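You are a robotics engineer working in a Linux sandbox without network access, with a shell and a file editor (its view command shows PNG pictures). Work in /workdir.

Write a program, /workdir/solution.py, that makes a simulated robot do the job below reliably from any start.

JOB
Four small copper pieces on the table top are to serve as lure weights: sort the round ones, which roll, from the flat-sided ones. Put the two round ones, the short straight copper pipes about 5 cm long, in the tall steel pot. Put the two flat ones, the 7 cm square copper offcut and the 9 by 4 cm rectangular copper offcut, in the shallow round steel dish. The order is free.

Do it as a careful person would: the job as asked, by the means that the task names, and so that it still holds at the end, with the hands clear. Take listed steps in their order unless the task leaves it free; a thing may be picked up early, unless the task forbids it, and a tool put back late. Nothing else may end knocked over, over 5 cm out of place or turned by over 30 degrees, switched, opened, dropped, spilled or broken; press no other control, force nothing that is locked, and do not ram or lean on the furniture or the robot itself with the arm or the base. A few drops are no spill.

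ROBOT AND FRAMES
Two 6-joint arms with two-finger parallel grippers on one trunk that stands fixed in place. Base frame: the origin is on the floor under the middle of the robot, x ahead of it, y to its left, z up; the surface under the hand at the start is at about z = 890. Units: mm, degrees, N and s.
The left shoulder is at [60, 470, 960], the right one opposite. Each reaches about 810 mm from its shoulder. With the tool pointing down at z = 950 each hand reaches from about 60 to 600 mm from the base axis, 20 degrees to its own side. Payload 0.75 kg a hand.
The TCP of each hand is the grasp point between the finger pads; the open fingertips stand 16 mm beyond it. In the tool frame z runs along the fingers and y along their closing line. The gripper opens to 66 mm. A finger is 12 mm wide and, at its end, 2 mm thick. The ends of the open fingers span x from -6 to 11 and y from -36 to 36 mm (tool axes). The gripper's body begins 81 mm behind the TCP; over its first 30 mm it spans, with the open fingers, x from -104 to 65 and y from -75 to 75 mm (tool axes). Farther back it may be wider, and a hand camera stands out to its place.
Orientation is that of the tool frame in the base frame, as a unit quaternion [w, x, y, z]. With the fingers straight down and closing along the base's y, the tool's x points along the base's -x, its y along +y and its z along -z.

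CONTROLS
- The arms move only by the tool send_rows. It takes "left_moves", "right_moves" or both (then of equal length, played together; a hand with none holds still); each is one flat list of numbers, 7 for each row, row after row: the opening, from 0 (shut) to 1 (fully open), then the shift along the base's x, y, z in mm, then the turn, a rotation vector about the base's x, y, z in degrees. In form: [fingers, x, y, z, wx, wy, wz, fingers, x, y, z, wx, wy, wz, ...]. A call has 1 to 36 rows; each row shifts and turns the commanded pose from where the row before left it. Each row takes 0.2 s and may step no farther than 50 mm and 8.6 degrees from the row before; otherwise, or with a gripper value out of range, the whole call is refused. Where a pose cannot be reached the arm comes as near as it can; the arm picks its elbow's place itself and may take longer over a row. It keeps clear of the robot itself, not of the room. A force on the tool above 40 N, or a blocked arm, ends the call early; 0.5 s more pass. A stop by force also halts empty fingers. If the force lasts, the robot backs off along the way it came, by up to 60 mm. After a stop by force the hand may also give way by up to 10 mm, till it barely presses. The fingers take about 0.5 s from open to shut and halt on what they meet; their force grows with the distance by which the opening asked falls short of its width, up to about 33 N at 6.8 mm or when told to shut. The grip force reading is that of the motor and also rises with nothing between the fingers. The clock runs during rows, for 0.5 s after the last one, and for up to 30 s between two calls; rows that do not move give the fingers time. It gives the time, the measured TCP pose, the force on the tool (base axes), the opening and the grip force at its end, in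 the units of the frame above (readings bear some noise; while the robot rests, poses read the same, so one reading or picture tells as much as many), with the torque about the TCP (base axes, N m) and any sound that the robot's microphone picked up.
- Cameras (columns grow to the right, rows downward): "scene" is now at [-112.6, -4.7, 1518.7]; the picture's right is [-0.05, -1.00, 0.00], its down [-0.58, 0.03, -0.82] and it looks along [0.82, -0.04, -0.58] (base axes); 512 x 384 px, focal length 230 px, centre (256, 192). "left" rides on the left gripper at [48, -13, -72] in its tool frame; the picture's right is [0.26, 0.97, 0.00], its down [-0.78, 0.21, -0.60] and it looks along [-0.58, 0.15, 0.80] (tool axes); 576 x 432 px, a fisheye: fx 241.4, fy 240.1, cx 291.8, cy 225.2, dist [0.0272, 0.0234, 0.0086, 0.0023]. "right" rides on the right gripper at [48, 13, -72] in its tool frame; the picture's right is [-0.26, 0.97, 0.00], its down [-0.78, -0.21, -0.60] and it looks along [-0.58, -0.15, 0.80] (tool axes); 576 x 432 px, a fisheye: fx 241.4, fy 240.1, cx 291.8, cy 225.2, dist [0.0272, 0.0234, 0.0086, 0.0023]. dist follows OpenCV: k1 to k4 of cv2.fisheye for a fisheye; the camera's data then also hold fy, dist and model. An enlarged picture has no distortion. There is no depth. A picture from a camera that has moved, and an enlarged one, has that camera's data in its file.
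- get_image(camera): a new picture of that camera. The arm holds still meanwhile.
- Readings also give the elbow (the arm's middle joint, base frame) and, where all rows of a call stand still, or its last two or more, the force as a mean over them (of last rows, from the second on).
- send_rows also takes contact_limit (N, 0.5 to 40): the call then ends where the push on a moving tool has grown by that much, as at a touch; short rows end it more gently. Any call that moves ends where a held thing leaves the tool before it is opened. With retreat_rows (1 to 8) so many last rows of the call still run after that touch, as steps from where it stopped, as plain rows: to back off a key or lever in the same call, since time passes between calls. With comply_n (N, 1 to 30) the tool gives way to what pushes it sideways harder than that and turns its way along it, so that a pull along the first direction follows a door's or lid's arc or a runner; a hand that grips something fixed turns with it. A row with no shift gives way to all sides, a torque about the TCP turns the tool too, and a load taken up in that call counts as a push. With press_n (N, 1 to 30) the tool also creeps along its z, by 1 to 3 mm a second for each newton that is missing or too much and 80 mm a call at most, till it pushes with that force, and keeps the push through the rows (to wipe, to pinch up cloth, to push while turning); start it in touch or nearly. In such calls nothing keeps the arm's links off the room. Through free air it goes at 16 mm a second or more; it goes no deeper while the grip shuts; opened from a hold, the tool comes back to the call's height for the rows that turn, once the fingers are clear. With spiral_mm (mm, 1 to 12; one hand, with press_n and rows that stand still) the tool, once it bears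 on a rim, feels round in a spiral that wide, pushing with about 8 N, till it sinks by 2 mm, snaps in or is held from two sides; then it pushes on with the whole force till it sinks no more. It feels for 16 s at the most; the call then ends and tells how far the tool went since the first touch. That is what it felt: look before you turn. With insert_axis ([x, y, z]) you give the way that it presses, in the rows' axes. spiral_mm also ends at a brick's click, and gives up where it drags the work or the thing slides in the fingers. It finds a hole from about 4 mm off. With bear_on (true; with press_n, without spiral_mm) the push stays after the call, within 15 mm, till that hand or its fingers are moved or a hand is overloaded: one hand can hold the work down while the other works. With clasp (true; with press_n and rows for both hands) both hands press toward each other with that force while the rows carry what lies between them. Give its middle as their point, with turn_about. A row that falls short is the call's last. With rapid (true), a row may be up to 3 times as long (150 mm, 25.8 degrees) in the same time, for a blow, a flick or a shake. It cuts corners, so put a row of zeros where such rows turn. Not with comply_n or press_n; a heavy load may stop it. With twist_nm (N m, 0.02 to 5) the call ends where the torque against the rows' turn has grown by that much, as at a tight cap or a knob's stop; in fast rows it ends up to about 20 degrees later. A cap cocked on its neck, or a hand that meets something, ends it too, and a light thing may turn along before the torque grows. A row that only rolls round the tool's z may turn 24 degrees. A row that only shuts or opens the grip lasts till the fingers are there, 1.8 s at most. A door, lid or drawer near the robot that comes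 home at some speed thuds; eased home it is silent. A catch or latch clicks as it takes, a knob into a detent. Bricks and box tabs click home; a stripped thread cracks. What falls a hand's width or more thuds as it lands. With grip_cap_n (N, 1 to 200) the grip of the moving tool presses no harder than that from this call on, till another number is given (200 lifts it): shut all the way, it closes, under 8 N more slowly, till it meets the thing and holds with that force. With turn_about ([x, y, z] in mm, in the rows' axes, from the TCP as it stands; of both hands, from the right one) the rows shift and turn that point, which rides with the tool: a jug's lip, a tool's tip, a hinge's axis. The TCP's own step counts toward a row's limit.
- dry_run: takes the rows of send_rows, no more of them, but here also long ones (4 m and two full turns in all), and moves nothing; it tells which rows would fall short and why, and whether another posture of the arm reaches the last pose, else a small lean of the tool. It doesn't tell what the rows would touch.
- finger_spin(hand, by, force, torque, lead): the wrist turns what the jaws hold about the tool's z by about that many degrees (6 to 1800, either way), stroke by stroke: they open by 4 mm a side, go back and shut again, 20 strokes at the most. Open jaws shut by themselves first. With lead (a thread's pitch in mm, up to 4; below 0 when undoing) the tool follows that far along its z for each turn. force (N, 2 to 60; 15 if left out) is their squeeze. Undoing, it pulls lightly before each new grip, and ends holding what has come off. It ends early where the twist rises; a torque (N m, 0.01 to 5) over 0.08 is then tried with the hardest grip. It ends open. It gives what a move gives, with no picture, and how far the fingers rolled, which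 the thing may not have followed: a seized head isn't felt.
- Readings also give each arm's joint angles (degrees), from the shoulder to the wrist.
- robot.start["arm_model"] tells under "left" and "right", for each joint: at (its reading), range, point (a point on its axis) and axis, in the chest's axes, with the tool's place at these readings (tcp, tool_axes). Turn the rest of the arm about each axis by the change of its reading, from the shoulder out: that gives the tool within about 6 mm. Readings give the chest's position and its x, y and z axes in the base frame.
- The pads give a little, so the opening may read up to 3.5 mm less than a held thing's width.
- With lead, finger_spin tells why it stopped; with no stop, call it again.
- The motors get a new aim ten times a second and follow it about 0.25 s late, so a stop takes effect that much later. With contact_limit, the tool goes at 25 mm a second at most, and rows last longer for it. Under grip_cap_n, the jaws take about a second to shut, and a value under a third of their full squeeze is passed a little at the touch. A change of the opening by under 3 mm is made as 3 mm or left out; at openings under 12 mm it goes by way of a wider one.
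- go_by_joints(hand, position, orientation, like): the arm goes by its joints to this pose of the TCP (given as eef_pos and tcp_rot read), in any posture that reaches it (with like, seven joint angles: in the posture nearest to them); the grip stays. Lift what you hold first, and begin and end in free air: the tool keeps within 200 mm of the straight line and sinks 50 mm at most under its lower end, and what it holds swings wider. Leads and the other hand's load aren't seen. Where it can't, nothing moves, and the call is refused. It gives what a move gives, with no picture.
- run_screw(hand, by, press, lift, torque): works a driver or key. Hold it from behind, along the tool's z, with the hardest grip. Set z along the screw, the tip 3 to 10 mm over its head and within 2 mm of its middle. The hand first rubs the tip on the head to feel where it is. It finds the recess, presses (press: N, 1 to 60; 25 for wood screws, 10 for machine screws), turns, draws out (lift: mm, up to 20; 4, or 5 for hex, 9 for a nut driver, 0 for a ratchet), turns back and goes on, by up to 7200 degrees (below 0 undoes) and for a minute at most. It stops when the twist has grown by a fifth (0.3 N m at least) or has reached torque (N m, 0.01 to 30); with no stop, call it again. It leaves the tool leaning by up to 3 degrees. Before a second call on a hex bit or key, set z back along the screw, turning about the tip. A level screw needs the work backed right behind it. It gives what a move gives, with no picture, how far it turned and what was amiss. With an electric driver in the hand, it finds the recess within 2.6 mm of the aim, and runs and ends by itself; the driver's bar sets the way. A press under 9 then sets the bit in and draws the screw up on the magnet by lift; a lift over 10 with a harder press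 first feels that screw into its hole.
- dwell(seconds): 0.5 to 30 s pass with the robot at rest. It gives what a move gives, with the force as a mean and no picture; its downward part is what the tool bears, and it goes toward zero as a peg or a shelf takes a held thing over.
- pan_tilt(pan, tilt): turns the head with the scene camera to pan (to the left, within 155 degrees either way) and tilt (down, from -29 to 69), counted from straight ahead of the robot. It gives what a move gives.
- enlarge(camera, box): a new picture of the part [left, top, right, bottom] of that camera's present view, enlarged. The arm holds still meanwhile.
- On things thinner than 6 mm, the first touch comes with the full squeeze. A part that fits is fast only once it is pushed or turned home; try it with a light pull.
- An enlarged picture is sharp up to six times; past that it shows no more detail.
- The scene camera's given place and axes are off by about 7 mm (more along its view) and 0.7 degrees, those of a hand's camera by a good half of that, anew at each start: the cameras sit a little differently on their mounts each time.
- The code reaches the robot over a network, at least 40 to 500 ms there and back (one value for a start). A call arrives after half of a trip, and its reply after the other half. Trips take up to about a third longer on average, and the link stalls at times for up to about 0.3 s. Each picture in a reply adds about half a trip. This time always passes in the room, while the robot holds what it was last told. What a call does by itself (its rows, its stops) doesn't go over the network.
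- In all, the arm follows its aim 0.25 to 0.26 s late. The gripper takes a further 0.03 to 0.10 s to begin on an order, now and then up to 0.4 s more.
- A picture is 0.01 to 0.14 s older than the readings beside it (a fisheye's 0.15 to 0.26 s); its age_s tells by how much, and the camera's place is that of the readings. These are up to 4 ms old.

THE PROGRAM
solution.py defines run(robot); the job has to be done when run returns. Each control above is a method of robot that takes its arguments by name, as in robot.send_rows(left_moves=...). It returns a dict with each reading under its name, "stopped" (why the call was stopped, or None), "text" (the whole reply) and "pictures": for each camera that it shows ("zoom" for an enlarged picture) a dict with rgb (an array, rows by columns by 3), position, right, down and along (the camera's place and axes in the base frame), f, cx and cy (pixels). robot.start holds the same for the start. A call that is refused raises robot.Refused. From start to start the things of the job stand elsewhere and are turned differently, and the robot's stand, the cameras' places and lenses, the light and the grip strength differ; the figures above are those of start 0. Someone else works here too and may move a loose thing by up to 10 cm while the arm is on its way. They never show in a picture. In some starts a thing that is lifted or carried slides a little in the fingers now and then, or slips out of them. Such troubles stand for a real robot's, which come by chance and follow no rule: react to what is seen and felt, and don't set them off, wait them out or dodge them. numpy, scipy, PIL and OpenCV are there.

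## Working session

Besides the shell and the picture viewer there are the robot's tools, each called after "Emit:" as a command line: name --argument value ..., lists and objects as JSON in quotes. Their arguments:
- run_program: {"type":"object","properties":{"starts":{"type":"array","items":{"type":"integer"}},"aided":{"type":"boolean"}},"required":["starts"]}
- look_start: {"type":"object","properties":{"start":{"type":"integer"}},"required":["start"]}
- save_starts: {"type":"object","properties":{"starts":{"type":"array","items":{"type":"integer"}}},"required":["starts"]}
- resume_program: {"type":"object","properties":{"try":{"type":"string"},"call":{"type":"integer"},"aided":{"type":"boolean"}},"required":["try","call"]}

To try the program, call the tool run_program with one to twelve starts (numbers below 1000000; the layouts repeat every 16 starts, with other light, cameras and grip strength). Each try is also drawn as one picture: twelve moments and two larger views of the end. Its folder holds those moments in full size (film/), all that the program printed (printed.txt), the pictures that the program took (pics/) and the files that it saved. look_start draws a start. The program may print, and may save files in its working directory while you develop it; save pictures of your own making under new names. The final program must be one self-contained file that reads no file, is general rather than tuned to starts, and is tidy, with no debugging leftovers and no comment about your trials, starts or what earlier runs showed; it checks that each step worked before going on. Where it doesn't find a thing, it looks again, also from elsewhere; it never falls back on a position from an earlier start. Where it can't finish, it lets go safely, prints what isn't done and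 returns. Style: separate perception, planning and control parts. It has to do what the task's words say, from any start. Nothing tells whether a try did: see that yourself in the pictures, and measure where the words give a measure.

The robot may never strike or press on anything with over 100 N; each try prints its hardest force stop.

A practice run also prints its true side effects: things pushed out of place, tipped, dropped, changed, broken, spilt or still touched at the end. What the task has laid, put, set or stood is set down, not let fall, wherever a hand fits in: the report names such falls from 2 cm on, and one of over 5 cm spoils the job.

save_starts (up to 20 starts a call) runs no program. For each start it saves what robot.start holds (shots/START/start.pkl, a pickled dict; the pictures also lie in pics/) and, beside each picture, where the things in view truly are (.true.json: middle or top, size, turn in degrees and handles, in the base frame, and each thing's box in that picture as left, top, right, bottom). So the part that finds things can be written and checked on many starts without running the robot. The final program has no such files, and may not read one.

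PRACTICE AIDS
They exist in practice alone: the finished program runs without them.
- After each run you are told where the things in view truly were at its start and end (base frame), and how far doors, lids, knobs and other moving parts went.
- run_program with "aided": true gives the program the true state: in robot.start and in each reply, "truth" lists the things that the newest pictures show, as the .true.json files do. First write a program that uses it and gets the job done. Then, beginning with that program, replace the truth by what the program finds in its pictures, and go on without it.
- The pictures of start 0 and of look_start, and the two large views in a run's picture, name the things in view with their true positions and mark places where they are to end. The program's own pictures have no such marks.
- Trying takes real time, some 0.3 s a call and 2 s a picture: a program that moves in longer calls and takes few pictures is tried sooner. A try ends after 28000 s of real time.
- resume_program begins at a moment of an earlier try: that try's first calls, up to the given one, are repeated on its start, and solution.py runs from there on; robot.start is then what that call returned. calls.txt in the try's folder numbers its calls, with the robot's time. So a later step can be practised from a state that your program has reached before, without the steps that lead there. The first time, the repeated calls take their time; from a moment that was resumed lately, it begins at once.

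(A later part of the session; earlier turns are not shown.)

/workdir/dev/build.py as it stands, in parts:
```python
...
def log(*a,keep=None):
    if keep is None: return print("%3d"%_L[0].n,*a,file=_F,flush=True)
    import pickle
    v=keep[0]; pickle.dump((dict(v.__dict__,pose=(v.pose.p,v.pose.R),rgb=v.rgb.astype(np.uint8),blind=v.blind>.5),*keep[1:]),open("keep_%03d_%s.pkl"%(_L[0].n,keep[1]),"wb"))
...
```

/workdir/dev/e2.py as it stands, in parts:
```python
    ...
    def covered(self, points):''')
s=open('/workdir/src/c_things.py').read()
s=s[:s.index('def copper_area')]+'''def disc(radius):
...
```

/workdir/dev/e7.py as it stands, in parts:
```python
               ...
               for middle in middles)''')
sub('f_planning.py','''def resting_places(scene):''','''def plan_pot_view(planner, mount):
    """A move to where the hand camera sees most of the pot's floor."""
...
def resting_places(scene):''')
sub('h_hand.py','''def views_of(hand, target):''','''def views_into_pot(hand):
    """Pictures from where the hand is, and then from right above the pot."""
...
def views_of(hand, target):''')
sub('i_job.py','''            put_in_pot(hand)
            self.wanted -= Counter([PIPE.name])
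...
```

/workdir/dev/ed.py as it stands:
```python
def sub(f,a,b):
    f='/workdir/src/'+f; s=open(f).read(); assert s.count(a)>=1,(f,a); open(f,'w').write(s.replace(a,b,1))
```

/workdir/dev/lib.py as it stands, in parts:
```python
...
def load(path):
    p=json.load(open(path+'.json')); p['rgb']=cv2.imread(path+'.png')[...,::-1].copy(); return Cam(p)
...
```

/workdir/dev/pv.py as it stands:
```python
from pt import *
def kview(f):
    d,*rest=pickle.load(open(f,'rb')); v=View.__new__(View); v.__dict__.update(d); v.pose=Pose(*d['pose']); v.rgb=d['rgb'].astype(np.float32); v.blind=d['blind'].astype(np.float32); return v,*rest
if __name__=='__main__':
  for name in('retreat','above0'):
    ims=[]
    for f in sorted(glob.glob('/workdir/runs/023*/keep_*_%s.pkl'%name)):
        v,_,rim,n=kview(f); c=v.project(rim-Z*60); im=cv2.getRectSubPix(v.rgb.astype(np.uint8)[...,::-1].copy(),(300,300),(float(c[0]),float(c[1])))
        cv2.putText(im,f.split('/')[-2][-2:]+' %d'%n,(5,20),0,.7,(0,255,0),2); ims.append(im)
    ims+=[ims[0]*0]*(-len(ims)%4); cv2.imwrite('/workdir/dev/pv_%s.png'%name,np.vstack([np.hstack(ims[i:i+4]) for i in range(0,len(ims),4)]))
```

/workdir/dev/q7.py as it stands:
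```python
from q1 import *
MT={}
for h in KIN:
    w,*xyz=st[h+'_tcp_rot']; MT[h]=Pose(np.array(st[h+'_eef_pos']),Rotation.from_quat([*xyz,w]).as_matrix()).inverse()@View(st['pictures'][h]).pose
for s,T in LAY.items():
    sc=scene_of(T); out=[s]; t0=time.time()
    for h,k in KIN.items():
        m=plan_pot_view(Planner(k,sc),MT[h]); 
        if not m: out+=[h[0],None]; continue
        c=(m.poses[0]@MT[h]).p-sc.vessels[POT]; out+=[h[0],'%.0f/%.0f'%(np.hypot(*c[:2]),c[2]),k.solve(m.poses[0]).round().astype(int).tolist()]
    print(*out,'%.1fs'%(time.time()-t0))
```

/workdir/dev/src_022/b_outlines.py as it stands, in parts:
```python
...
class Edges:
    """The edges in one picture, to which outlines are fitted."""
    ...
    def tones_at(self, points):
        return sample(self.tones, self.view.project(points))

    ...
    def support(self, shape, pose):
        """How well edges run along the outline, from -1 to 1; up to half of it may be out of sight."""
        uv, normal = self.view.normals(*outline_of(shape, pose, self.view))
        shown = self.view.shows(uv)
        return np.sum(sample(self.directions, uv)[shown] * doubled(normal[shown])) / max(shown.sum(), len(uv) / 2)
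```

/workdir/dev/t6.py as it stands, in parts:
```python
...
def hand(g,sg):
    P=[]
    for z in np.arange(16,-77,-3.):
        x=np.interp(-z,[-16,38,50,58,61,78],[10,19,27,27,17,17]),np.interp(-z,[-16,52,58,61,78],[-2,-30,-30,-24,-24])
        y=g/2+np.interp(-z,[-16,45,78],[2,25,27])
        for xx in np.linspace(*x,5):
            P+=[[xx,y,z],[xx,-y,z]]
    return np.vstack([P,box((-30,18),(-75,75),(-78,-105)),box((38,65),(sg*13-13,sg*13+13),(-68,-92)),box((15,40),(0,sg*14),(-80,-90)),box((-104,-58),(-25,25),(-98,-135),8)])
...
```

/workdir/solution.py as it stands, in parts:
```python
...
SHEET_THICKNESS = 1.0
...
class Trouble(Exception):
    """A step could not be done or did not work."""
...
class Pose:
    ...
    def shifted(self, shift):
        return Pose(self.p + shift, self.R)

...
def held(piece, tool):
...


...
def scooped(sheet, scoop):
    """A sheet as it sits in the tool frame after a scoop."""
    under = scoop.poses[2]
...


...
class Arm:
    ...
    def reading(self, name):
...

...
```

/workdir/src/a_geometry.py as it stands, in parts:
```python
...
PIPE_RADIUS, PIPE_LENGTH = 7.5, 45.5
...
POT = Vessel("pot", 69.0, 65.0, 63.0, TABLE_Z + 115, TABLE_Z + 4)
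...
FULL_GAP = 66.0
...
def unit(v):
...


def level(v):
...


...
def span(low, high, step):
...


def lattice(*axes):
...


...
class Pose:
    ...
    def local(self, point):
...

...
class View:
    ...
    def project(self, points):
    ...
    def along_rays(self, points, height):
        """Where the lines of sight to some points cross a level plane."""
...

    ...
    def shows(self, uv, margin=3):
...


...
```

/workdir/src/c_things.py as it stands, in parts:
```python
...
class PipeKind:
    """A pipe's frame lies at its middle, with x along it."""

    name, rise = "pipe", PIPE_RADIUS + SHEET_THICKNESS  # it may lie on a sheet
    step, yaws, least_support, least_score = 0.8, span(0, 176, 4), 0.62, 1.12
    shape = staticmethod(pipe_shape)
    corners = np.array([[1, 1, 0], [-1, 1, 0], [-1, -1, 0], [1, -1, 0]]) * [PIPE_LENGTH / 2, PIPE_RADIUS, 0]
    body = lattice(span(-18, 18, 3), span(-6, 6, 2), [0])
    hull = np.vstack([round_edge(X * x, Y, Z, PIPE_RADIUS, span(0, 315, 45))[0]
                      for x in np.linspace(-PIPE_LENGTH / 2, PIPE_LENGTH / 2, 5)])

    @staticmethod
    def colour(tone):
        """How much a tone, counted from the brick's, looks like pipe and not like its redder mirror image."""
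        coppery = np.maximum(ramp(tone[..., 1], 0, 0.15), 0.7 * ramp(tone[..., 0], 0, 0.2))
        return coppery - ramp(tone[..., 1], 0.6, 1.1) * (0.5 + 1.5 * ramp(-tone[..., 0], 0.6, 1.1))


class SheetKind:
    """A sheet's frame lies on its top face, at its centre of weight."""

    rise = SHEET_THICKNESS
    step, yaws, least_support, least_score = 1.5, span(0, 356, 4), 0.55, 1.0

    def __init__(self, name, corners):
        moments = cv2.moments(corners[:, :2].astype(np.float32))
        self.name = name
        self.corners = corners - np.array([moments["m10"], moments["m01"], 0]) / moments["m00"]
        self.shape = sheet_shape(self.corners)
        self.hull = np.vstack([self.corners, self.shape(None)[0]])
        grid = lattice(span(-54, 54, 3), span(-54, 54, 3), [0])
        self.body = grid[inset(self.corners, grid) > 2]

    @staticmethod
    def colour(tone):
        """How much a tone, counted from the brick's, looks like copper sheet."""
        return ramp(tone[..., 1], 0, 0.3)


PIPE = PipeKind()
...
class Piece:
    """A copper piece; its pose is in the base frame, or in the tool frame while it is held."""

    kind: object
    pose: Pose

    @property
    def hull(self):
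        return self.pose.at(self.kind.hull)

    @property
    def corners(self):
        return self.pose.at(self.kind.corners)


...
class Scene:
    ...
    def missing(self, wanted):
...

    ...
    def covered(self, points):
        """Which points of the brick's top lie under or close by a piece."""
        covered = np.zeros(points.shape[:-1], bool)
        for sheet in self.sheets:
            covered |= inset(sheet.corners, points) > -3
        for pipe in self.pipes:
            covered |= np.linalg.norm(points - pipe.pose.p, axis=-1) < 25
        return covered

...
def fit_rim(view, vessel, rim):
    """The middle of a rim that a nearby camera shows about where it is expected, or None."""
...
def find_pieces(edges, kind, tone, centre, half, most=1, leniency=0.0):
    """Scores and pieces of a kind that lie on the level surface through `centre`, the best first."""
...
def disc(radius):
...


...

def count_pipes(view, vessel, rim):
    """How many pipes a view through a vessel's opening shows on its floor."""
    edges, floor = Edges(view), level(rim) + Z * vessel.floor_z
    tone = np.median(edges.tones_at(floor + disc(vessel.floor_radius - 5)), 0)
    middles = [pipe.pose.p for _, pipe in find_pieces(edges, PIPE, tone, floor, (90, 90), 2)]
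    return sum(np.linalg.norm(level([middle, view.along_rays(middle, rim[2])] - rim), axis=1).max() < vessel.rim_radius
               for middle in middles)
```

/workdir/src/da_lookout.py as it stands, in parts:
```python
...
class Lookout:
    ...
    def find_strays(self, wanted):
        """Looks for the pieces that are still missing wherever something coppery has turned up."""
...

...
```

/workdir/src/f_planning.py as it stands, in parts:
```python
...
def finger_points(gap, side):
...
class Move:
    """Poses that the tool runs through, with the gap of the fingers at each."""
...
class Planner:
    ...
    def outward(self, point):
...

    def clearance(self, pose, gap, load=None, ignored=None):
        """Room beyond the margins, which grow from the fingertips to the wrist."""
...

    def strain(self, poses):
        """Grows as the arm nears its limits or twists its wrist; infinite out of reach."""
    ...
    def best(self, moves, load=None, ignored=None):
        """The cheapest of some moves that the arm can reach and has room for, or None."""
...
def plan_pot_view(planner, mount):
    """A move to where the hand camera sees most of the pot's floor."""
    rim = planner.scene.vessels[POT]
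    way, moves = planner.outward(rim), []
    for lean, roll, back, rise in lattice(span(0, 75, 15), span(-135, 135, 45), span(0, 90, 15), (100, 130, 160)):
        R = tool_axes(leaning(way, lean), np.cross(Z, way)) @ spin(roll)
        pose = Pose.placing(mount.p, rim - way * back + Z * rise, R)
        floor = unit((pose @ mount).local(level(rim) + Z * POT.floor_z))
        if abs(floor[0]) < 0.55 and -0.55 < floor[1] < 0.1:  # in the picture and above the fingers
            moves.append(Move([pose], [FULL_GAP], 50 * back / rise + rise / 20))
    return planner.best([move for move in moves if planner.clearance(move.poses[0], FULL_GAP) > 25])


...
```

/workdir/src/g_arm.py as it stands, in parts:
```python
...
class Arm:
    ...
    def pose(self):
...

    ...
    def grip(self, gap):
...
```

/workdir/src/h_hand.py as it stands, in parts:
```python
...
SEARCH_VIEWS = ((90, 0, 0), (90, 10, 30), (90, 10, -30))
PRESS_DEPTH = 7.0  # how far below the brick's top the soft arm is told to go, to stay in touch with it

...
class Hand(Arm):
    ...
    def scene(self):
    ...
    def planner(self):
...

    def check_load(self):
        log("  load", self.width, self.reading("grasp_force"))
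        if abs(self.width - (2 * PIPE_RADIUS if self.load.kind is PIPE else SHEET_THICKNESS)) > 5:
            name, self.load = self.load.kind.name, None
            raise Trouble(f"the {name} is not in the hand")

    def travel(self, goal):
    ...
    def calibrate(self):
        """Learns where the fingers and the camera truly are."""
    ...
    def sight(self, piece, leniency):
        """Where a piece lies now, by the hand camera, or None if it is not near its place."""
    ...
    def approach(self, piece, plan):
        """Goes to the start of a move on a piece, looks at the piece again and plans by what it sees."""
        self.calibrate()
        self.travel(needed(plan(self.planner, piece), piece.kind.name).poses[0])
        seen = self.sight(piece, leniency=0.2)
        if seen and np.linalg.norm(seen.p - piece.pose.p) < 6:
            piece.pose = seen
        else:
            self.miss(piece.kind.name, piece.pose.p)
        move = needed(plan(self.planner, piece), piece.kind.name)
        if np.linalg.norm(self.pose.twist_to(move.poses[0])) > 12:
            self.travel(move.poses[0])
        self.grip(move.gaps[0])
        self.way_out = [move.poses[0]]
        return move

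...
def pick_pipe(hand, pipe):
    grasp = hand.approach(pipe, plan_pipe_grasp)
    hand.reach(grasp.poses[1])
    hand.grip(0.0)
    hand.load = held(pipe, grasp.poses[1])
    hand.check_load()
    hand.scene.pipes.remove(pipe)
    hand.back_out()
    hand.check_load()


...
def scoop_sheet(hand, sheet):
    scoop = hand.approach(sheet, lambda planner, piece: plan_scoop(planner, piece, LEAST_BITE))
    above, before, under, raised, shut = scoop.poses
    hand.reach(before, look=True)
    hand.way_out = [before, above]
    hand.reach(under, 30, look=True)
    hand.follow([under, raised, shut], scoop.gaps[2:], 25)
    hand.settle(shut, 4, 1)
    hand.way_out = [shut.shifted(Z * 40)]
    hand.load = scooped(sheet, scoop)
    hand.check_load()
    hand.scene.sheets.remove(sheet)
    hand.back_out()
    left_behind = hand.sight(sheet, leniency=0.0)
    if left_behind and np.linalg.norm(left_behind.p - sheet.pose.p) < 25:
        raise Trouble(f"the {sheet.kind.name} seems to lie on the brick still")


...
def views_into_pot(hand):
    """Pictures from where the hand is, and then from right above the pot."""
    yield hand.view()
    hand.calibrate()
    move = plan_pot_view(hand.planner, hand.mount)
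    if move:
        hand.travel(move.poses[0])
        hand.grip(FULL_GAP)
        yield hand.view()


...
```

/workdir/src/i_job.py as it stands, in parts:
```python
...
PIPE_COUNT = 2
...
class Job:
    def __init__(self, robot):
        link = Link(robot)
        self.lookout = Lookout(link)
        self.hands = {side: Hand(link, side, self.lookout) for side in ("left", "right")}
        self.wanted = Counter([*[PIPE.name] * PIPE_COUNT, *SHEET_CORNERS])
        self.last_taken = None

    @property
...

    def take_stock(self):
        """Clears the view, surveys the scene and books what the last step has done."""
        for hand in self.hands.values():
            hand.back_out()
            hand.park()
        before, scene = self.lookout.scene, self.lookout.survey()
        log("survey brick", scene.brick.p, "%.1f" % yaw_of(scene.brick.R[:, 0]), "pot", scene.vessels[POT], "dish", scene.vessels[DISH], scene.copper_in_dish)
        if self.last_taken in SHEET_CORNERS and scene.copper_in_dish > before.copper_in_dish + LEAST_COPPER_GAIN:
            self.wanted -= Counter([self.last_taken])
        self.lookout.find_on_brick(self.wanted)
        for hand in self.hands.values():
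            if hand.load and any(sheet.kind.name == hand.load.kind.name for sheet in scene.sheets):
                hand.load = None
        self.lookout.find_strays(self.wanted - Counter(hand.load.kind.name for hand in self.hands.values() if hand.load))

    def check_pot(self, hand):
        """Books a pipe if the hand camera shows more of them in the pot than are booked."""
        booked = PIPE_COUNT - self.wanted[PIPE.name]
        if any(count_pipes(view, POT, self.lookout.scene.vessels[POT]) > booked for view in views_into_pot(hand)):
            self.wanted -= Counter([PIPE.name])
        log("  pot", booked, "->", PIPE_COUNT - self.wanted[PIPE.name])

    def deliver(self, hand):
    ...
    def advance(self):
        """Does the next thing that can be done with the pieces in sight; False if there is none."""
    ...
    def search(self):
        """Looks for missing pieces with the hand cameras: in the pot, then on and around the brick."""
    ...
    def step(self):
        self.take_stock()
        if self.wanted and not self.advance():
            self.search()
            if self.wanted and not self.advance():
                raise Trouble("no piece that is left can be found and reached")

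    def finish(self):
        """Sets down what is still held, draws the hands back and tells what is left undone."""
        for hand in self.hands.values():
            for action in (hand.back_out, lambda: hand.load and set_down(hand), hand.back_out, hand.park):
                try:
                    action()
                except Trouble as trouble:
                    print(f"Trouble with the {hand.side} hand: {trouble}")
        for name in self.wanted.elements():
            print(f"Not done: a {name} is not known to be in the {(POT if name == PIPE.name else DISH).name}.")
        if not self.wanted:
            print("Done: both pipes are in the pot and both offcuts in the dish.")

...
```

View /workdir/dev/pv.png

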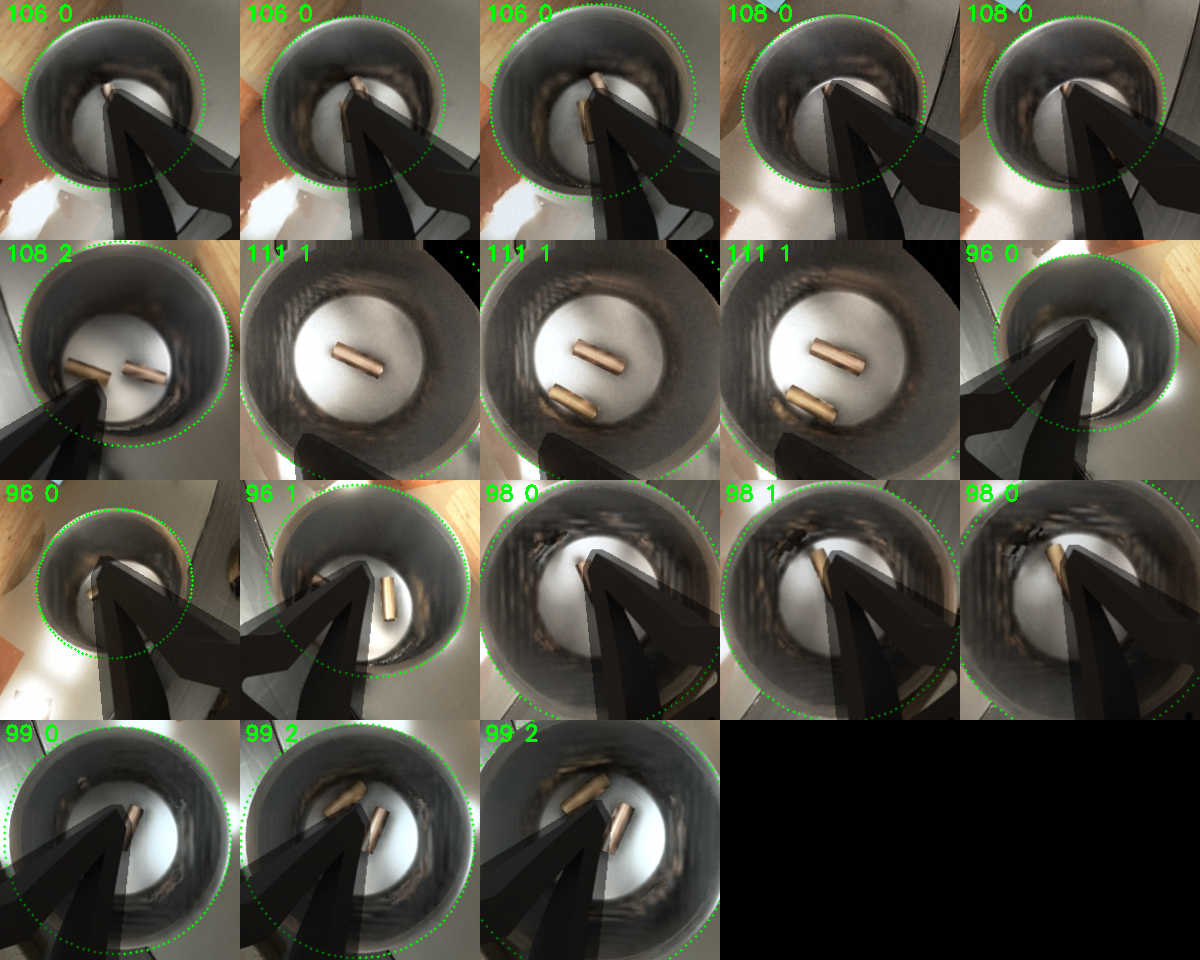

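```bash
cd /workdir/dev; cat > pv3.py <<'E'
from pv import *
for f in sorted(glob.glob('/workdir/runs/023*/keep_*_retreat.pkl'))+[g for d in sorted(glob.glob('/workdir/runs/024*')) for k in '01' for g in sorted(glob.glob(d+'/keep_*_pot%s.pkl'%k))[:2]]:
    v,name,rim,n=kview(f); r=fit_rim(v,POT,rim); out=[f.split('start')[1][:-4],n,None if r is None else (r-rim).round().tolist()]; rim=rim if r is None else level(r)+Z*rim[2]
    E=Edges(v); floor=level(rim)+Z*POT.floor_z; pts=floor+Z*7+disc(POT.floor_radius-2)
    ok=v.shows(v.project(pts))&(np.linalg.norm(level(v.along_rays(pts,rim[2])-rim),axis=1)<POT.rim_radius-6)
    if ok.sum()<100: print(*out,'hidden'); continue
    T=E.tones_at(pts[ok]); tone=np.median(T,0); warm=(T-tone)@[0,.4,1]
    out+=['vis %.2f'%ok.mean(),'area',[int((warm>t).sum()) for t in(.15,.25,.35)],[('%.2f/%.2f'%(s,E.support(PIPE.shape,p.pose)),int(np.hypot(*(p.pose.p-rim)[:2]))) for s,p in find_pieces(E,PIPE,tone,floor,(80,80),3,.2)]]
    print(*out)
E
python3 pv3.py
```

```text
80/keep_029_retreat 1 [2.0, 3.0, -2.0] vis 0.30 area [441, 350, 317] [('1.43/0.93', 10), ('0.93/0.58', 30)]
80/keep_056_retreat 2 [4.0, -0.0, -2.0] vis 0.03 area [5, 0, 0] [('0.98/0.54', 33)]
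81/keep_030_retreat 1 [3.0, -1.0, -1.0] vis 0.38 area [999, 773, 656] [('1.28/0.79', 31)]
81/keep_053_retreat 2 [4.0, -1.0, -2.0] vis 0.33 area [1377, 1100, 575] [('1.23/0.75', 29), ('1.14/0.64', 33)]
83/keep_028_retreat 1 [3.0, 1.0, -4.0] vis 0.72 area [972, 769, 676] [('1.38/0.88', 25)]
83/keep_073_retreat 2 [3.0, 1.0, -4.0] vis 0.77 area [1921, 1585, 1286] [('1.40/0.90', 31), ('1.35/0.85', 25), ('0.92/0.42', 63)]
84/keep_029_retreat 1 [3.0, 3.0, -2.0] vis 0.73 area [1042, 599, 175] [('1.30/0.80', 34), ('0.96/0.49', 63)]
84/keep_055_retreat 2 [2.0, 2.0, -2.0] vis 0.73 area [1479, 1014, 587] [('1.43/0.94', 30), ('1.19/0.70', 34), ('1.01/0.52', 63)]
85/keep_026_retreat 1 [3.0, 0.0, -1.0] vis 0.86 area [894, 695, 274] [('1.37/0.87', 17)]
85/keep_061_retreat 2 [2.0, 0.0, -2.0] vis 0.82 area [1901, 1519, 876] [('1.38/0.88', 17), ('1.33/0.83', 36)]
86/keep_030_retreat 1 [4.0, 1.0, -2.0] vis 0.72 area [874, 605, 308] [('1.32/0.82', 18)]
86/keep_062_retreat 2 [3.0, 4.0, -1.0] vis 0.58 area [870, 698, 625] [('1.41/0.91', 12), ('0.96/0.47', 67), ('0.73/0.42', 29)]
87/keep_028_retreat 1 [-0.0, -2.0, -1.0] vis 0.01 area [0, 0, 0] []
87/keep_053_retreat 2 [3.0, -0.0, -2.0] vis 0.90 area [1651, 1383, 1188] [('1.34/0.84', 41), ('1.28/0.78', 31)]
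90/keep_027_retreat 1 [6.0, 2.0, -7.0] vis 0.30 area [799, 378, 38] [('1.19/0.71', 28)]
90/keep_048_retreat 2 [6.0, 1.0, -7.0] vis 0.29 area [1001, 639, 397] [('1.34/0.85', 27), ('1.14/0.68', 27)]
106/keep_050_pot0 0 [3.0, 1.0, -4.0] vis 0.24 area [582, 349, 0] [('1.25/0.77', 24)]
106/keep_075_pot0 0 [4.0, 1.0, -5.0] vis 0.17 area [433, 82, 17] [('0.81/0.43', 45)]
106/keep_053_pot1 0 [2.0, 0.0, -4.0] vis 0.48 area [397, 133, 7] []
106/keep_078_pot1 0 [3.0, 0.0, -3.0] vis 0.48 area [750, 351, 39] [('0.95/0.46', 65), ('0.94/0.48', 64)]
108/keep_046_pot0 0 [0.0, 0.0, -1.0] vis 0.22 area [465, 321, 1] []
108/keep_075_pot0 0 [0.0, 0.0, -0.0] vis 0.24 area [641, 458, 41] [('1.28/0.78', 30)]
108/keep_049_pot1 0 [-1.0, -1.0, 0.0] vis 0.38 area [208, 60, 9] [('0.87/0.42', 70), ('0.87/0.43', 65)]
108/keep_078_pot1 0 [-0.0, -0.0, -1.0] vis 0.37 area [223, 71, 18] []
111/keep_031_pot0 0 [1.0, 1.0, -2.0] vis 0.98 area [1061, 719, 529] [('1.26/0.76', 0)]
111/keep_055_pot0 0 [2.0, 1.0, -2.0] vis 1.00 area [2050, 1629, 1309] [('1.28/0.78', 2), ('1.24/0.74', 44)]
111/keep_034_pot1 0 [2.0, 0.0, -1.0] vis 1.00 area [965, 503, 250] [('1.23/0.73', 0)]
111/keep_058_pot1 0 [2.0, 0.0, -2.0] vis 1.00 area [1883, 1339, 858] [('1.27/0.77', 2), ('1.06/0.56', 44)]
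96/keep_055_pot0 0 [4.0, 0.0, -2.0] vis 0.27 area [298, 265, 240] [('1.30/0.88', 8), ('0.87/0.52', 30)]
96/keep_087_pot0 0 [5.0, -1.0, -4.0] vis 0.05 area [0, 0, 0] [('1.07/0.65', 28)]
96/keep_058_pot1 0 [4.0, 2.0, -2.0] vis 0.41 area [279, 26, 0] [('0.88/0.46', 66)]
96/keep_090_pot1 0 [5.0, -3.0, -3.0] vis 0.24 area [190, 52, 23] [('0.89/0.44', 62)]
98/keep_047_pot0 0 [4.0, -1.0, -2.0] vis 0.91 area [914, 618, 336] [('1.31/0.81', 12)]
98/keep_069_pot0 0 [3.0, 0.0, -3.0] vis 0.91 area [1502, 1146, 935] [('1.12/0.63', 11)]
98/keep_050_pot1 0 [3.0, -1.0, -1.0] vis 0.50 area [277, 79, 33] []
98/keep_072_pot1 0 [3.0, -0.0, -1.0] vis 0.50 area [444, 306, 265] [('1.13/0.65', 33)]
99/keep_050_pot0 0 [2.0, 0.0, -4.0] vis 0.68 area [876, 711, 495] [('1.39/0.89', 10), ('0.76/0.48', 27)]
99/keep_074_pot0 0 [2.0, -0.0, -4.0] vis 0.62 area [2106, 1834, 1353] [('1.40/0.90', 14), ('1.37/0.88', 38)]
99/keep_053_pot1 0 [2.0, 1.0, -3.0] vis 0.58 area [340, 248, 160] []
99/keep_077_pot1 0 [2.0, 1.0, -3.0] vis 0.59 area [1665, 1220, 886] [('1.32/0.82', 14), ('0.92/0.43', 42), ('0.88/0.46', 64)]
```

```bash
cd /workdir/dev; cat > e8.py <<'E'
from ed import sub
s=open('/workdir/src/c_things.py').read(); s=s[:s.index('def count_pipes')]+'''def count_pipes(view, rim):
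    """How many pipes' worth of copper a view through the pot's opening shows on its floor."""
    floor = level(rim) + Z * (POT.floor_z + PIPE_RADIUS) + disc(POT.floor_radius - 2)
    in_opening = np.linalg.norm(view.along_rays(floor, rim[2]) - rim, axis=1) < POT.rim_radius - 6
    warmth = Edges(view).tones_at(floor)[in_opening & view.shows(view.project(floor))] @ [0, 0.4, 1]
    area = np.sum(warmth > np.median(warmth) + 0.25) if len(warmth) else 0
    return int(area / (2 * PIPE_RADIUS * PIPE_LENGTH) + 0.6)
'''; open('/workdir/src/c_things.py','w').write(s)
sub('f_planning.py','''    """A move to where the hand camera sees most of the pot's floor."""
    rim = planner.scene.vessels[POT]
    way, moves = planner.outward(rim), []
    for lean, roll, back, rise in lattice(span(0, 75, 15), span(-135, 135, 45), span(0, 90, 15), (100, 130, 160)):
''','''    """A move to where the hand camera sees most of the pot's floor, past the shut fingers."""
    rim = planner.scene.vessels[POT]
    fingers = unit(mount.local(np.vstack([finger_points(0, 1), finger_points(0, -1)])))
    way, moves = planner.outward(rim), []
    for lean, roll, back, rise in lattice(span(0, 80, 10), span(-140, 140, 20), span(0, 90, 15), (100, 130, 160)):
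''')
sub('f_planning.py','''        if abs(floor[0]) < 0.55 and -0.55 < floor[1] < 0.1:  # in the picture and above the fingers
            moves.append(Move([pose], [FULL_GAP], 50 * back / rise + rise / 20))
    return planner.best([move for move in moves if planner.clearance(move.poses[0], FULL_GAP) > 25])
''','''        if abs(floor[0]) < 0.7 and abs(floor[1]) < 0.55 and np.max(fingers @ floor) < np.cos(np.radians(14)):
            moves.append(Move([pose], [0.0], 50 * back / rise + rise / 20))
    return planner.best(move for move in moves
                        if planner.strain(move.poses) < np.inf and planner.clearance(move.poses[0], 0) > 25)
''')
sub('h_hand.py','''    """Pictures from where the hand is, and then from right above the pot."""
    yield hand.view()
    hand.calibrate()
    move = plan_pot_view(hand.planner, hand.mount)
    if move:
        hand.travel(move.poses[0])
        hand.grip(FULL_GAP)
        yield hand.view()
''','''    """Pictures from where the hand is, and then from right above the pot."""
    yield hand.view()
    hand.calibrate()
    move = plan_pot_view(hand.planner, hand.mount)
    if move:
        hand.grip(move.gaps[0])
        hand.travel(move.poses[0])
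        yield hand.view()
''')
sub('i_job.py','''        booked = PIPE_COUNT - self.wanted[PIPE.name]
        if any(count_pipes(view, POT, self.lookout.scene.vessels[POT]) > booked for view in views_into_pot(hand)):
            self.wanted -= Counter([PIPE.name])
''','''        booked, expected = PIPE_COUNT - self.wanted[PIPE.name], self.lookout.scene.vessels[POT]
        for view in views_into_pot(hand):
            rim = fit_rim(view, POT, expected)
            log("  POTVIEW", None if rim is None else count_pipes(view, rim), keep=None)
            log(keep=(view, "pot", expected, booked))
            if rim is not None and count_pipes(view, rim) > booked:
                self.wanted -= Counter([PIPE.name])
                break
''')
E
python3 e8.py; python3 build.py; python3 q7.py; cat > pv4.py <<'E'
from pv import *
o=[]
for f in sorted(glob.glob('/workdir/runs/023*/keep_*_retreat.pkl'))+[g for d in sorted(glob.glob('/workdir/runs/024*')) for k in '0' for g in sorted(glob.glob(d+'/keep_*_pot%s.pkl'%k))[:2]]:
    v,name,rim,n=kview(f); r=fit_rim(v,POT,rim); o+=[f.split('start')[1][:-4].split('/')[0]+':'+str(None if r is None else count_pipes(v,r))]
print(*o)
E
python3 pv4.py
```

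```text
0 l 90/130 [-37, 39, 51, -13, 21, -86] r 60/130 [33, 37, 50, 8, 33, 91] 1.7s
1 l 45/130 [-37, 40, 45, -7, 35, -92] r 45/130 [38, 42, 42, 7, 37, 92] 1.8s
2 l 0/130 [-31, 27, 63, -6, 40, -92] r 90/130 [46, 40, 48, 12, 22, 87] 2.0s
3 l 60/130 [-43, 38, 48, -8, 34, -91] r 0/130 [36, 37, 47, 5, 47, 93] 1.9s
4 l 0/130 [-25, 37, 46, -5, 47, -93] r None 1.8s
5 l 0/130 [-36, 28, 61, -6, 41, -92] r 60/130 [45, 38, 48, 7, 34, 91] 2.1s
6 l 0/130 [-41, 40, 41, -5, 49, -94] r 15/130 [42, 38, 44, 5, 48, 94] 2.1s
7 l 75/130 [-46, 40, 45, -7, 36, -92] r 0/100 [45, 35, 49, -4, 57, -93] 2.0s
8 l 0/100 [-51, 27, 62, 5, 51, 92] r 30/130 [49, 38, 44, 5, 48, 94] 2.2s
9 l 45/130 [-40, 40, 44, -7, 36, -92] r 30/130 [37, 38, 45, 5, 48, 93] 1.9s
10 l 45/130 [-23, 40, 44, -7, 36, -92] r None 1.7s
11 l 30/130 [-26, 37, 46, -5, 47, -93] r None 1.8s
12 l 60/130 [-37, 40, 45, -7, 35, -92] r 45/130 [36, 39, 46, 7, 35, 92] 1.8s
13 l 45/130 [-36, 41, 43, -7, 37, -92] r 60/130 [37, 42, 42, 7, 37, 92] 1.8s
14 l 90/130 [-36, 39, 50, -13, 21, -86] r 60/130 [34, 41, 43, 7, 36, 92] 1.6s
15 l 0/100 [-47, 20, 73, 6, 47, 91] r 60/130 [51, 41, 43, 7, 36, 92] 2.2s
80:1 80:0 81:1 81:2 83:1 83:2 84:1 84:2 85:1 85:2 86:1 86:1 87:0 87:2 90:1 90:2 106:1 106:1 108:1 108:1 111:1 111:2 96:1 96:0 98:1 98:2 99:1 99:3
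```

```bash
cd /workdir; for k in "pipe" "square offcut" "rectangular offcut"; do grep -h "find $k" runs/02[0234]*/log.txt | sed -E 's/.*(True|False) ([0-9.]+).*/\2/' | sort -n | awk '{a[NR]=$1} END{print NR, a[1],a[2],a[3],a[4],a[5],a[int(NR*.1)],a[int(NR*.5)], a[NR]}'; done; grep -h "  sight" runs/02[0234]*/log.txt | awk '{print $3}' | sort -n | head -8 | tr '\n' ' '; echo; grep -h "find .* True" runs/02[0234]*/log.txt | head; grep -c "no fix" runs/02[234]*/log.txt | cut -d: -f2 | tr '\n' ' '; grep -h "rim " runs/02[234]*/log.txt | grep -c None;  grep -h "survey" runs/02[234]*/log.txt | awk '{print $NF}' | sort -n | uniq -c | awk '{printf "%s:%s ", $2,$1}' | cut -c1-900
```

```text
117 1.13 1.15 1.15 1.16 1.17 1.20 1.28 1.38
270 1.26 1.26 1.31 1.33 1.33 1.37 1.47 1.48
190 1.01 1.02 1.03 1.03 1.04 1.22 1.46 1.48
0.62 0.67 0.67 0.70 0.74 0.77 0.79 0.80 
185   find rectangular offcut True 1.02 [ 481.7 -321.5  891. ] -80 890.0
240   find rectangular offcut True 1.03 [ 485.9 -359.1  891. ] -81 890.0
254   find rectangular offcut True 1.03 [ 481.7 -322.3  891. ] -80 890.0
268   find rectangular offcut True 1.04 [ 486.4 -363.2  891. ] -81 890.0
 82   find rectangular offcut True 1.01 [450.2  96.9 923. ] 93 890.0
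0 0 0 0 2 0 1 1 0 1 0 0 0 2 0 0 0 2 0 2 0 0 0 1 0
0:107 342:1 345:1 3028:1 3030:1 3033:1 3037:2 3039:1 3040:1 3041:1 3044:1 3045:1 3046:2 3047:1 3048:1 3049:1 3050:1 3051:2 3052:1 3053:2 3074:2 3076:2 3079:1 3082:1 3090:1 3094:1 3096:1 3107:1 3112:1 3114:1 3115:3 3117:2 3118:1 3120:2 3122:1 3127:1 3128:1 3129:1 3133:1 3143:1 3144:1 3148:1 3149:2 3150:1 3151:1 3152:1 3158:1 3162:1 3163:2 3165:2 3167:1 3172:1 3177:1 3180:1 3489:1 3492:1 3494:1 3511:1 3516:1 3536:1 3540:1 4101:1 4111:1 4116:1 4120:1 4121:1 4124:1 4142:1 4170:1 4180:1 4252:1 4254:1 4255:1 4258:1 4259:1 4266:1 4268:1 4269:1 4277:1 4280:1 4298:1 4311:1 4341:1 4350:1 4351:1 4353:1 4354:1 4357:1 4358:1 4386:1 4421:2 4449:1 4477:1 4531:1 4534:1 4615:1 4661:1 
```

```bash
cd /workdir; grep "find rect" runs/02[0234]*/log.txt | awk '$6+0<1.25 || $7+0<1.25' | sed -E 's/runs.(.*)\/log.txt/\1/' | awk '{s=$7+0; if (s<1.25) print}' | cut -c1-110 | head -20; for d in runs/02[0234]*; do grep "survey" $d/log.txt | awk '{print $NF}' | awk 'NR>1 && $1-p>60{printf "%d>%d ", p,$1} {p=$1} END{printf "| "}'; done
```

```text
020_start66:106   find rectangular offcut False 1.46 [333.4  -5.3 923. ] -14 922.0
020_start66:123   find rectangular offcut False 1.46 [333.4  -5.3 923. ] -14 922.0
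020_start66:140   find rectangular offcut False 1.46 [333.4  -5.3 923. ] -14 922.0
020_start66:157   find rectangular offcut False 1.46 [333.4  -5.3 923. ] -14 922.0
020_start66:174   find rectangular offcut False 1.46 [333.4  -5.3 923. ] -14 922.0
020_start66:191   find rectangular offcut False 1.46 [333.4  -5.3 923. ] -14 922.0
020_start66:208   find rectangular offcut False 1.46 [333.4  -5.3 923. ] -14 922.0
020_start66:225   find rectangular offcut False 1.46 [333.3  -5.3 923. ] -14 922.0
020_start66:242   find rectangular offcut False 1.46 [333.4  -5.3 923. ] -14 922.0
020_start67:  7   find rectangular offcut False 1.23 [342.3 -77.9 923. ] -157 922.0
020_start67:116   find rectangular offcut False 1.28 [303.1 -95.  923. ] -165 922.0
020_start69:106   find rectangular offcut False 1.48 [314.9 -46.3 923. ] 13 922.0
020_start69:124   find rectangular offcut False 1.46 [283.4 -59.5 923. ] 13 922.0
020_start70:  7   find rectangular offcut False 1.20 [281.  -34.7 923. ] -72 922.0
020_start70: 31   find rectangular offcut False 1.20 [281.1 -34.7 923. ] -72 922.0
020_start77: 97   find rectangular offcut False 1.16 [ 488.9 -397.8  891. ] -82 890.0
020_start77:177   find rectangular offcut False 1.05 [488.2 -54.8 923. ] 175 890.0
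020_start77:185   find rectangular offcut False 1.15 [ 488.9 -394.   891. ] -82 890.0
020_start77:185   find rectangular offcut True 1.02 [ 481.7 -321.5  891. ] -80 890.0
020_start77:225   find rectangular offcut False 1.05 [487.5 -54.8 923. ] 175 890.0
0>3116 | 0>3073 3074>4331 | | 0>3577 3563>4490 | 0>3165 3164>4393 | 0>3110 3107>4369 | 0>2999 3002>4246 | 0>3101 3098>4324 | 0>3114 3116>3911 | 0>3580 | 0>3117 3120>4421 | 0>3047 3053>4180 | 0>3158 3151>4311 | 0>3118 3117>4615 | 0>3041 3051>4101 | 0>3044 3037>4358 | 0>3163 3172>4142 | 0>3177 3180>4277 | 0>3162 3165>4341 | 0>3489 3494>4266 | 0>3129 3122>4449 | 0>3079 3082>4661 | 0>3536 3540>4386 | 0>3148 3150>4268 | 0>3074 3076>4170 | 0>3030 3033>4269 | 0>3120 3115>4280 | 0>3046 3046>4477 | 0>3053 3049>4116 | 0>3045 3052>4298 | 0>3094 3096>4534 | 0>3143 3144>4354 | 0>3037 3039>4252 | 0>342 0>3511 3516>4421 | 
```

```bash
cd /workdir/dev; cat > e9.py <<'E'
from ed import sub
sub('c_things.py','span(0, 176, 4), 0.62, 1.12','span(0, 176, 4), 0.58, 1.07')
sub('c_things.py','span(0, 356, 4), 0.55, 1.0','span(0, 356, 4), 0.55, 1.03')
sub('h_hand.py','seen = self.sight(piece, leniency=0.2)','seen = self.sight(piece, leniency=0.18)')
sub('i_job.py','''        for hand in self.hands.values():
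            if hand.load:
                self.deliver(hand)
                return True
        for pipe''','''        for pipe''')
sub('i_job.py','''        self.take_stock()
        if self.wanted and not self.advance():
            self.search()
''','''        self.take_stock()
        if self.carrier:
            self.deliver(self.carrier)
        elif self.lookout.scene.missing(self.wanted) != self.lost or not self.advance():
            self.search()
            self.lost = self.lookout.scene.missing(self.wanted)
''')
sub('i_job.py','''        self.last_taken = None
''','''        self.lost = Counter()  # wanted pieces that the last search did not turn up
        self.last_taken = None
''')
sub('i_job.py','''    def take_stock(self):''','''    @property
    def carrier(self):
        return next((hand for hand in self.hands.values() if hand.load), None)

    def take_stock(self):''')
sub('i_job.py','''        for hand in self.hands.values():
            if hand.load and any(sheet.kind.name == hand.load.kind.name for sheet in scene.sheets):
                hand.load = None
        self.lookout.find_strays(self.wanted - Counter(hand.load.kind.name for hand in self.hands.values() if hand.load))
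''','''        if not self.carrier:
            self.lookout.find_strays(self.wanted)
        elif self.carrier.load.kind.name in (sheet.kind.name for sheet in scene.sheets):
            self.carrier.load = None
''')
E
python3 e9.py; python3 build.py; sed -n 1,200p ../src/i_job.py | sed -n 8,75p
```

```text
class Job:
    def __init__(self, robot):
        link = Link(robot)
        self.lookout = Lookout(link)
        self.hands = {side: Hand(link, side, self.lookout) for side in ("left", "right")}
        self.wanted = Counter([*[PIPE.name] * PIPE_COUNT, *SHEET_CORNERS])
        self.lost = Counter()  # wanted pieces that the last search did not turn up
        self.last_taken = None

    @property
    def planners(self):
        return {side: hand.planner for side, hand in self.hands.items()}

    @property
    def carrier(self):
        return next((hand for hand in self.hands.values() if hand.load), None)

    def take_stock(self):
        """Clears the view, surveys the scene and books what the last step has done."""
        for hand in self.hands.values():
            hand.back_out()
            hand.park()
        before, scene = self.lookout.scene, self.lookout.survey()
        log("survey brick", scene.brick.p, "%.1f" % yaw_of(scene.brick.R[:, 0]), "pot", scene.vessels[POT], "dish", scene.vessels[DISH], scene.copper_in_dish)
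        if self.last_taken in SHEET_CORNERS and scene.copper_in_dish > before.copper_in_dish + LEAST_COPPER_GAIN:
            self.wanted -= Counter([self.last_taken])
        self.lookout.find_on_brick(self.wanted)
        if not self.carrier:
            self.lookout.find_strays(self.wanted)
        elif self.carrier.load.kind.name in (sheet.kind.name for sheet in scene.sheets):
            self.carrier.load = None

    def check_pot(self, hand):
        """Books a pipe if the hand camera shows more of them in the pot than are booked."""
        booked, expected = PIPE_COUNT - self.wanted[PIPE.name], self.lookout.scene.vessels[POT]
        for view in views_into_pot(hand):
            rim = fit_rim(view, POT, expected)
            log("  POTVIEW", None if rim is None else count_pipes(view, rim), keep=None)
            log(keep=(view, "pot", expected, booked))
            if rim is not None and count_pipes(view, rim) > booked:
                self.wanted -= Counter([PIPE.name])
                break
        log("  pot", booked, "->", PIPE_COUNT - self.wanted[PIPE.name])

    def deliver(self, hand):
        self.last_taken = hand.load.kind.name
        if hand.load.kind is not PIPE:
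            put_in_dish(hand)
        elif plan_pot_entry(hand.planner, hand.load):
            put_in_pot(hand)
            self.check_pot(hand)
        else:
            set_down(hand, next(other.planner for other in self.hands.values() if other is not hand))

    def advance(self):
        """Does the next thing that can be done with the pieces in sight; False if there is none."""
        scene, planners = self.lookout.scene, self.planners
        for pipe in scene.pipes:
            side = choose_picker(planners, pipe)
            if side:
                log("PIPE", side)
                pick_pipe(self.hands[side], pipe)
                self.deliver(self.hands[side])
                return True
        taker = self.nearest_hand(scene.vessels[DISH])
        for sheet in scene.sheets:
            if sheet.pose.p[2] > BRICK_Z and plan_scoop(taker.planner, sheet, GOOD_BITE):
```

```bash
cd /workdir/dev; cat > e10.py <<'E'
from ed import sub
sub('h_hand.py','''    def check_load(self):
        log("  load", self.width, self.reading("grasp_force"))
        if abs(self.width - (2 * PIPE_RADIUS if self.load.kind is PIPE else SHEET_THICKNESS)) > 5:
            name, self.load = self.load.kind.name, None
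            raise Trouble(f"the {name} is not in the hand")
''','''    def take(self, load, open_gap):
        """Books the load of the fingers that have just shut, or opens them again if their width does not fit it."""
        log("  take", self.width, self.reading("grasp_force"))
        if abs(self.width - load.kind.thickness) > WIDTH_TOLERANCE:
            self.grip(open_gap)
            raise Trouble(f"the fingers did not shut on the {load.kind.name}")
        self.load = load

    def check_load(self):
        log("  load", self.width, self.reading("grasp_force"))
        if self.width < self.load.kind.thickness - WIDTH_TOLERANCE:
            self.drop_load()
''')
sub('h_hand.py','''            self.drop_load()
''','''            name, self.load = self.load.kind.name, None
            raise Trouble(f"the {name} is no longer in the hand")
''')
sub('h_hand.py','PRESS_DEPTH =','WIDTH_TOLERANCE = 5.0\nPRESS_DEPTH =')
sub('h_hand.py','''    hand.load = held(pipe, grasp.poses[1])
    hand.check_load()
''','''    hand.take(held(pipe, grasp.poses[1]), grasp.gaps[1])
''')
sub('h_hand.py','''    hand.way_out = [shut.shifted(Z * 40)]
    hand.load = scooped(sheet, scoop)
    hand.check_load()
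''','''    hand.take(scooped(sheet, scoop), FULL_GAP)
    hand.way_out = [shut.shifted(Z * 40)]
''')
sub('c_things.py','''    name, rise = "pipe", PIPE_RADIUS + SHEET_THICKNESS  # it may lie on a sheet
''','''    name, thickness = "pipe", 2 * PIPE_RADIUS
    rise = PIPE_RADIUS + SHEET_THICKNESS  # it may lie on a sheet
''')
sub('c_things.py','''    rise = SHEET_THICKNESS
''','''    thickness = rise = SHEET_THICKNESS
''')
sub('i_job.py','''            except Trouble as trouble:
                print("Trouble:", trouble)''','''            except (Trouble, ValueError) as trouble:  # a ValueError comes from a fit that finds no hold in a picture
                import traceback; log(traceback.format_exc() if isinstance(trouble, ValueError) else "")
                print("Trouble:", trouble)''')
E
python3 e10.py; sed -i 's/import traceback; log(traceback.format_exc() if isinstance(trouble, ValueError) else "")/log(__import__("traceback").format_exc() if isinstance(trouble, ValueError) else "")/' ../src/i_job.py; python3 build.py; python3 -c "import ast;ast.parse(open('/workdir/solution.py').read())"
```

```text
(no output)
```

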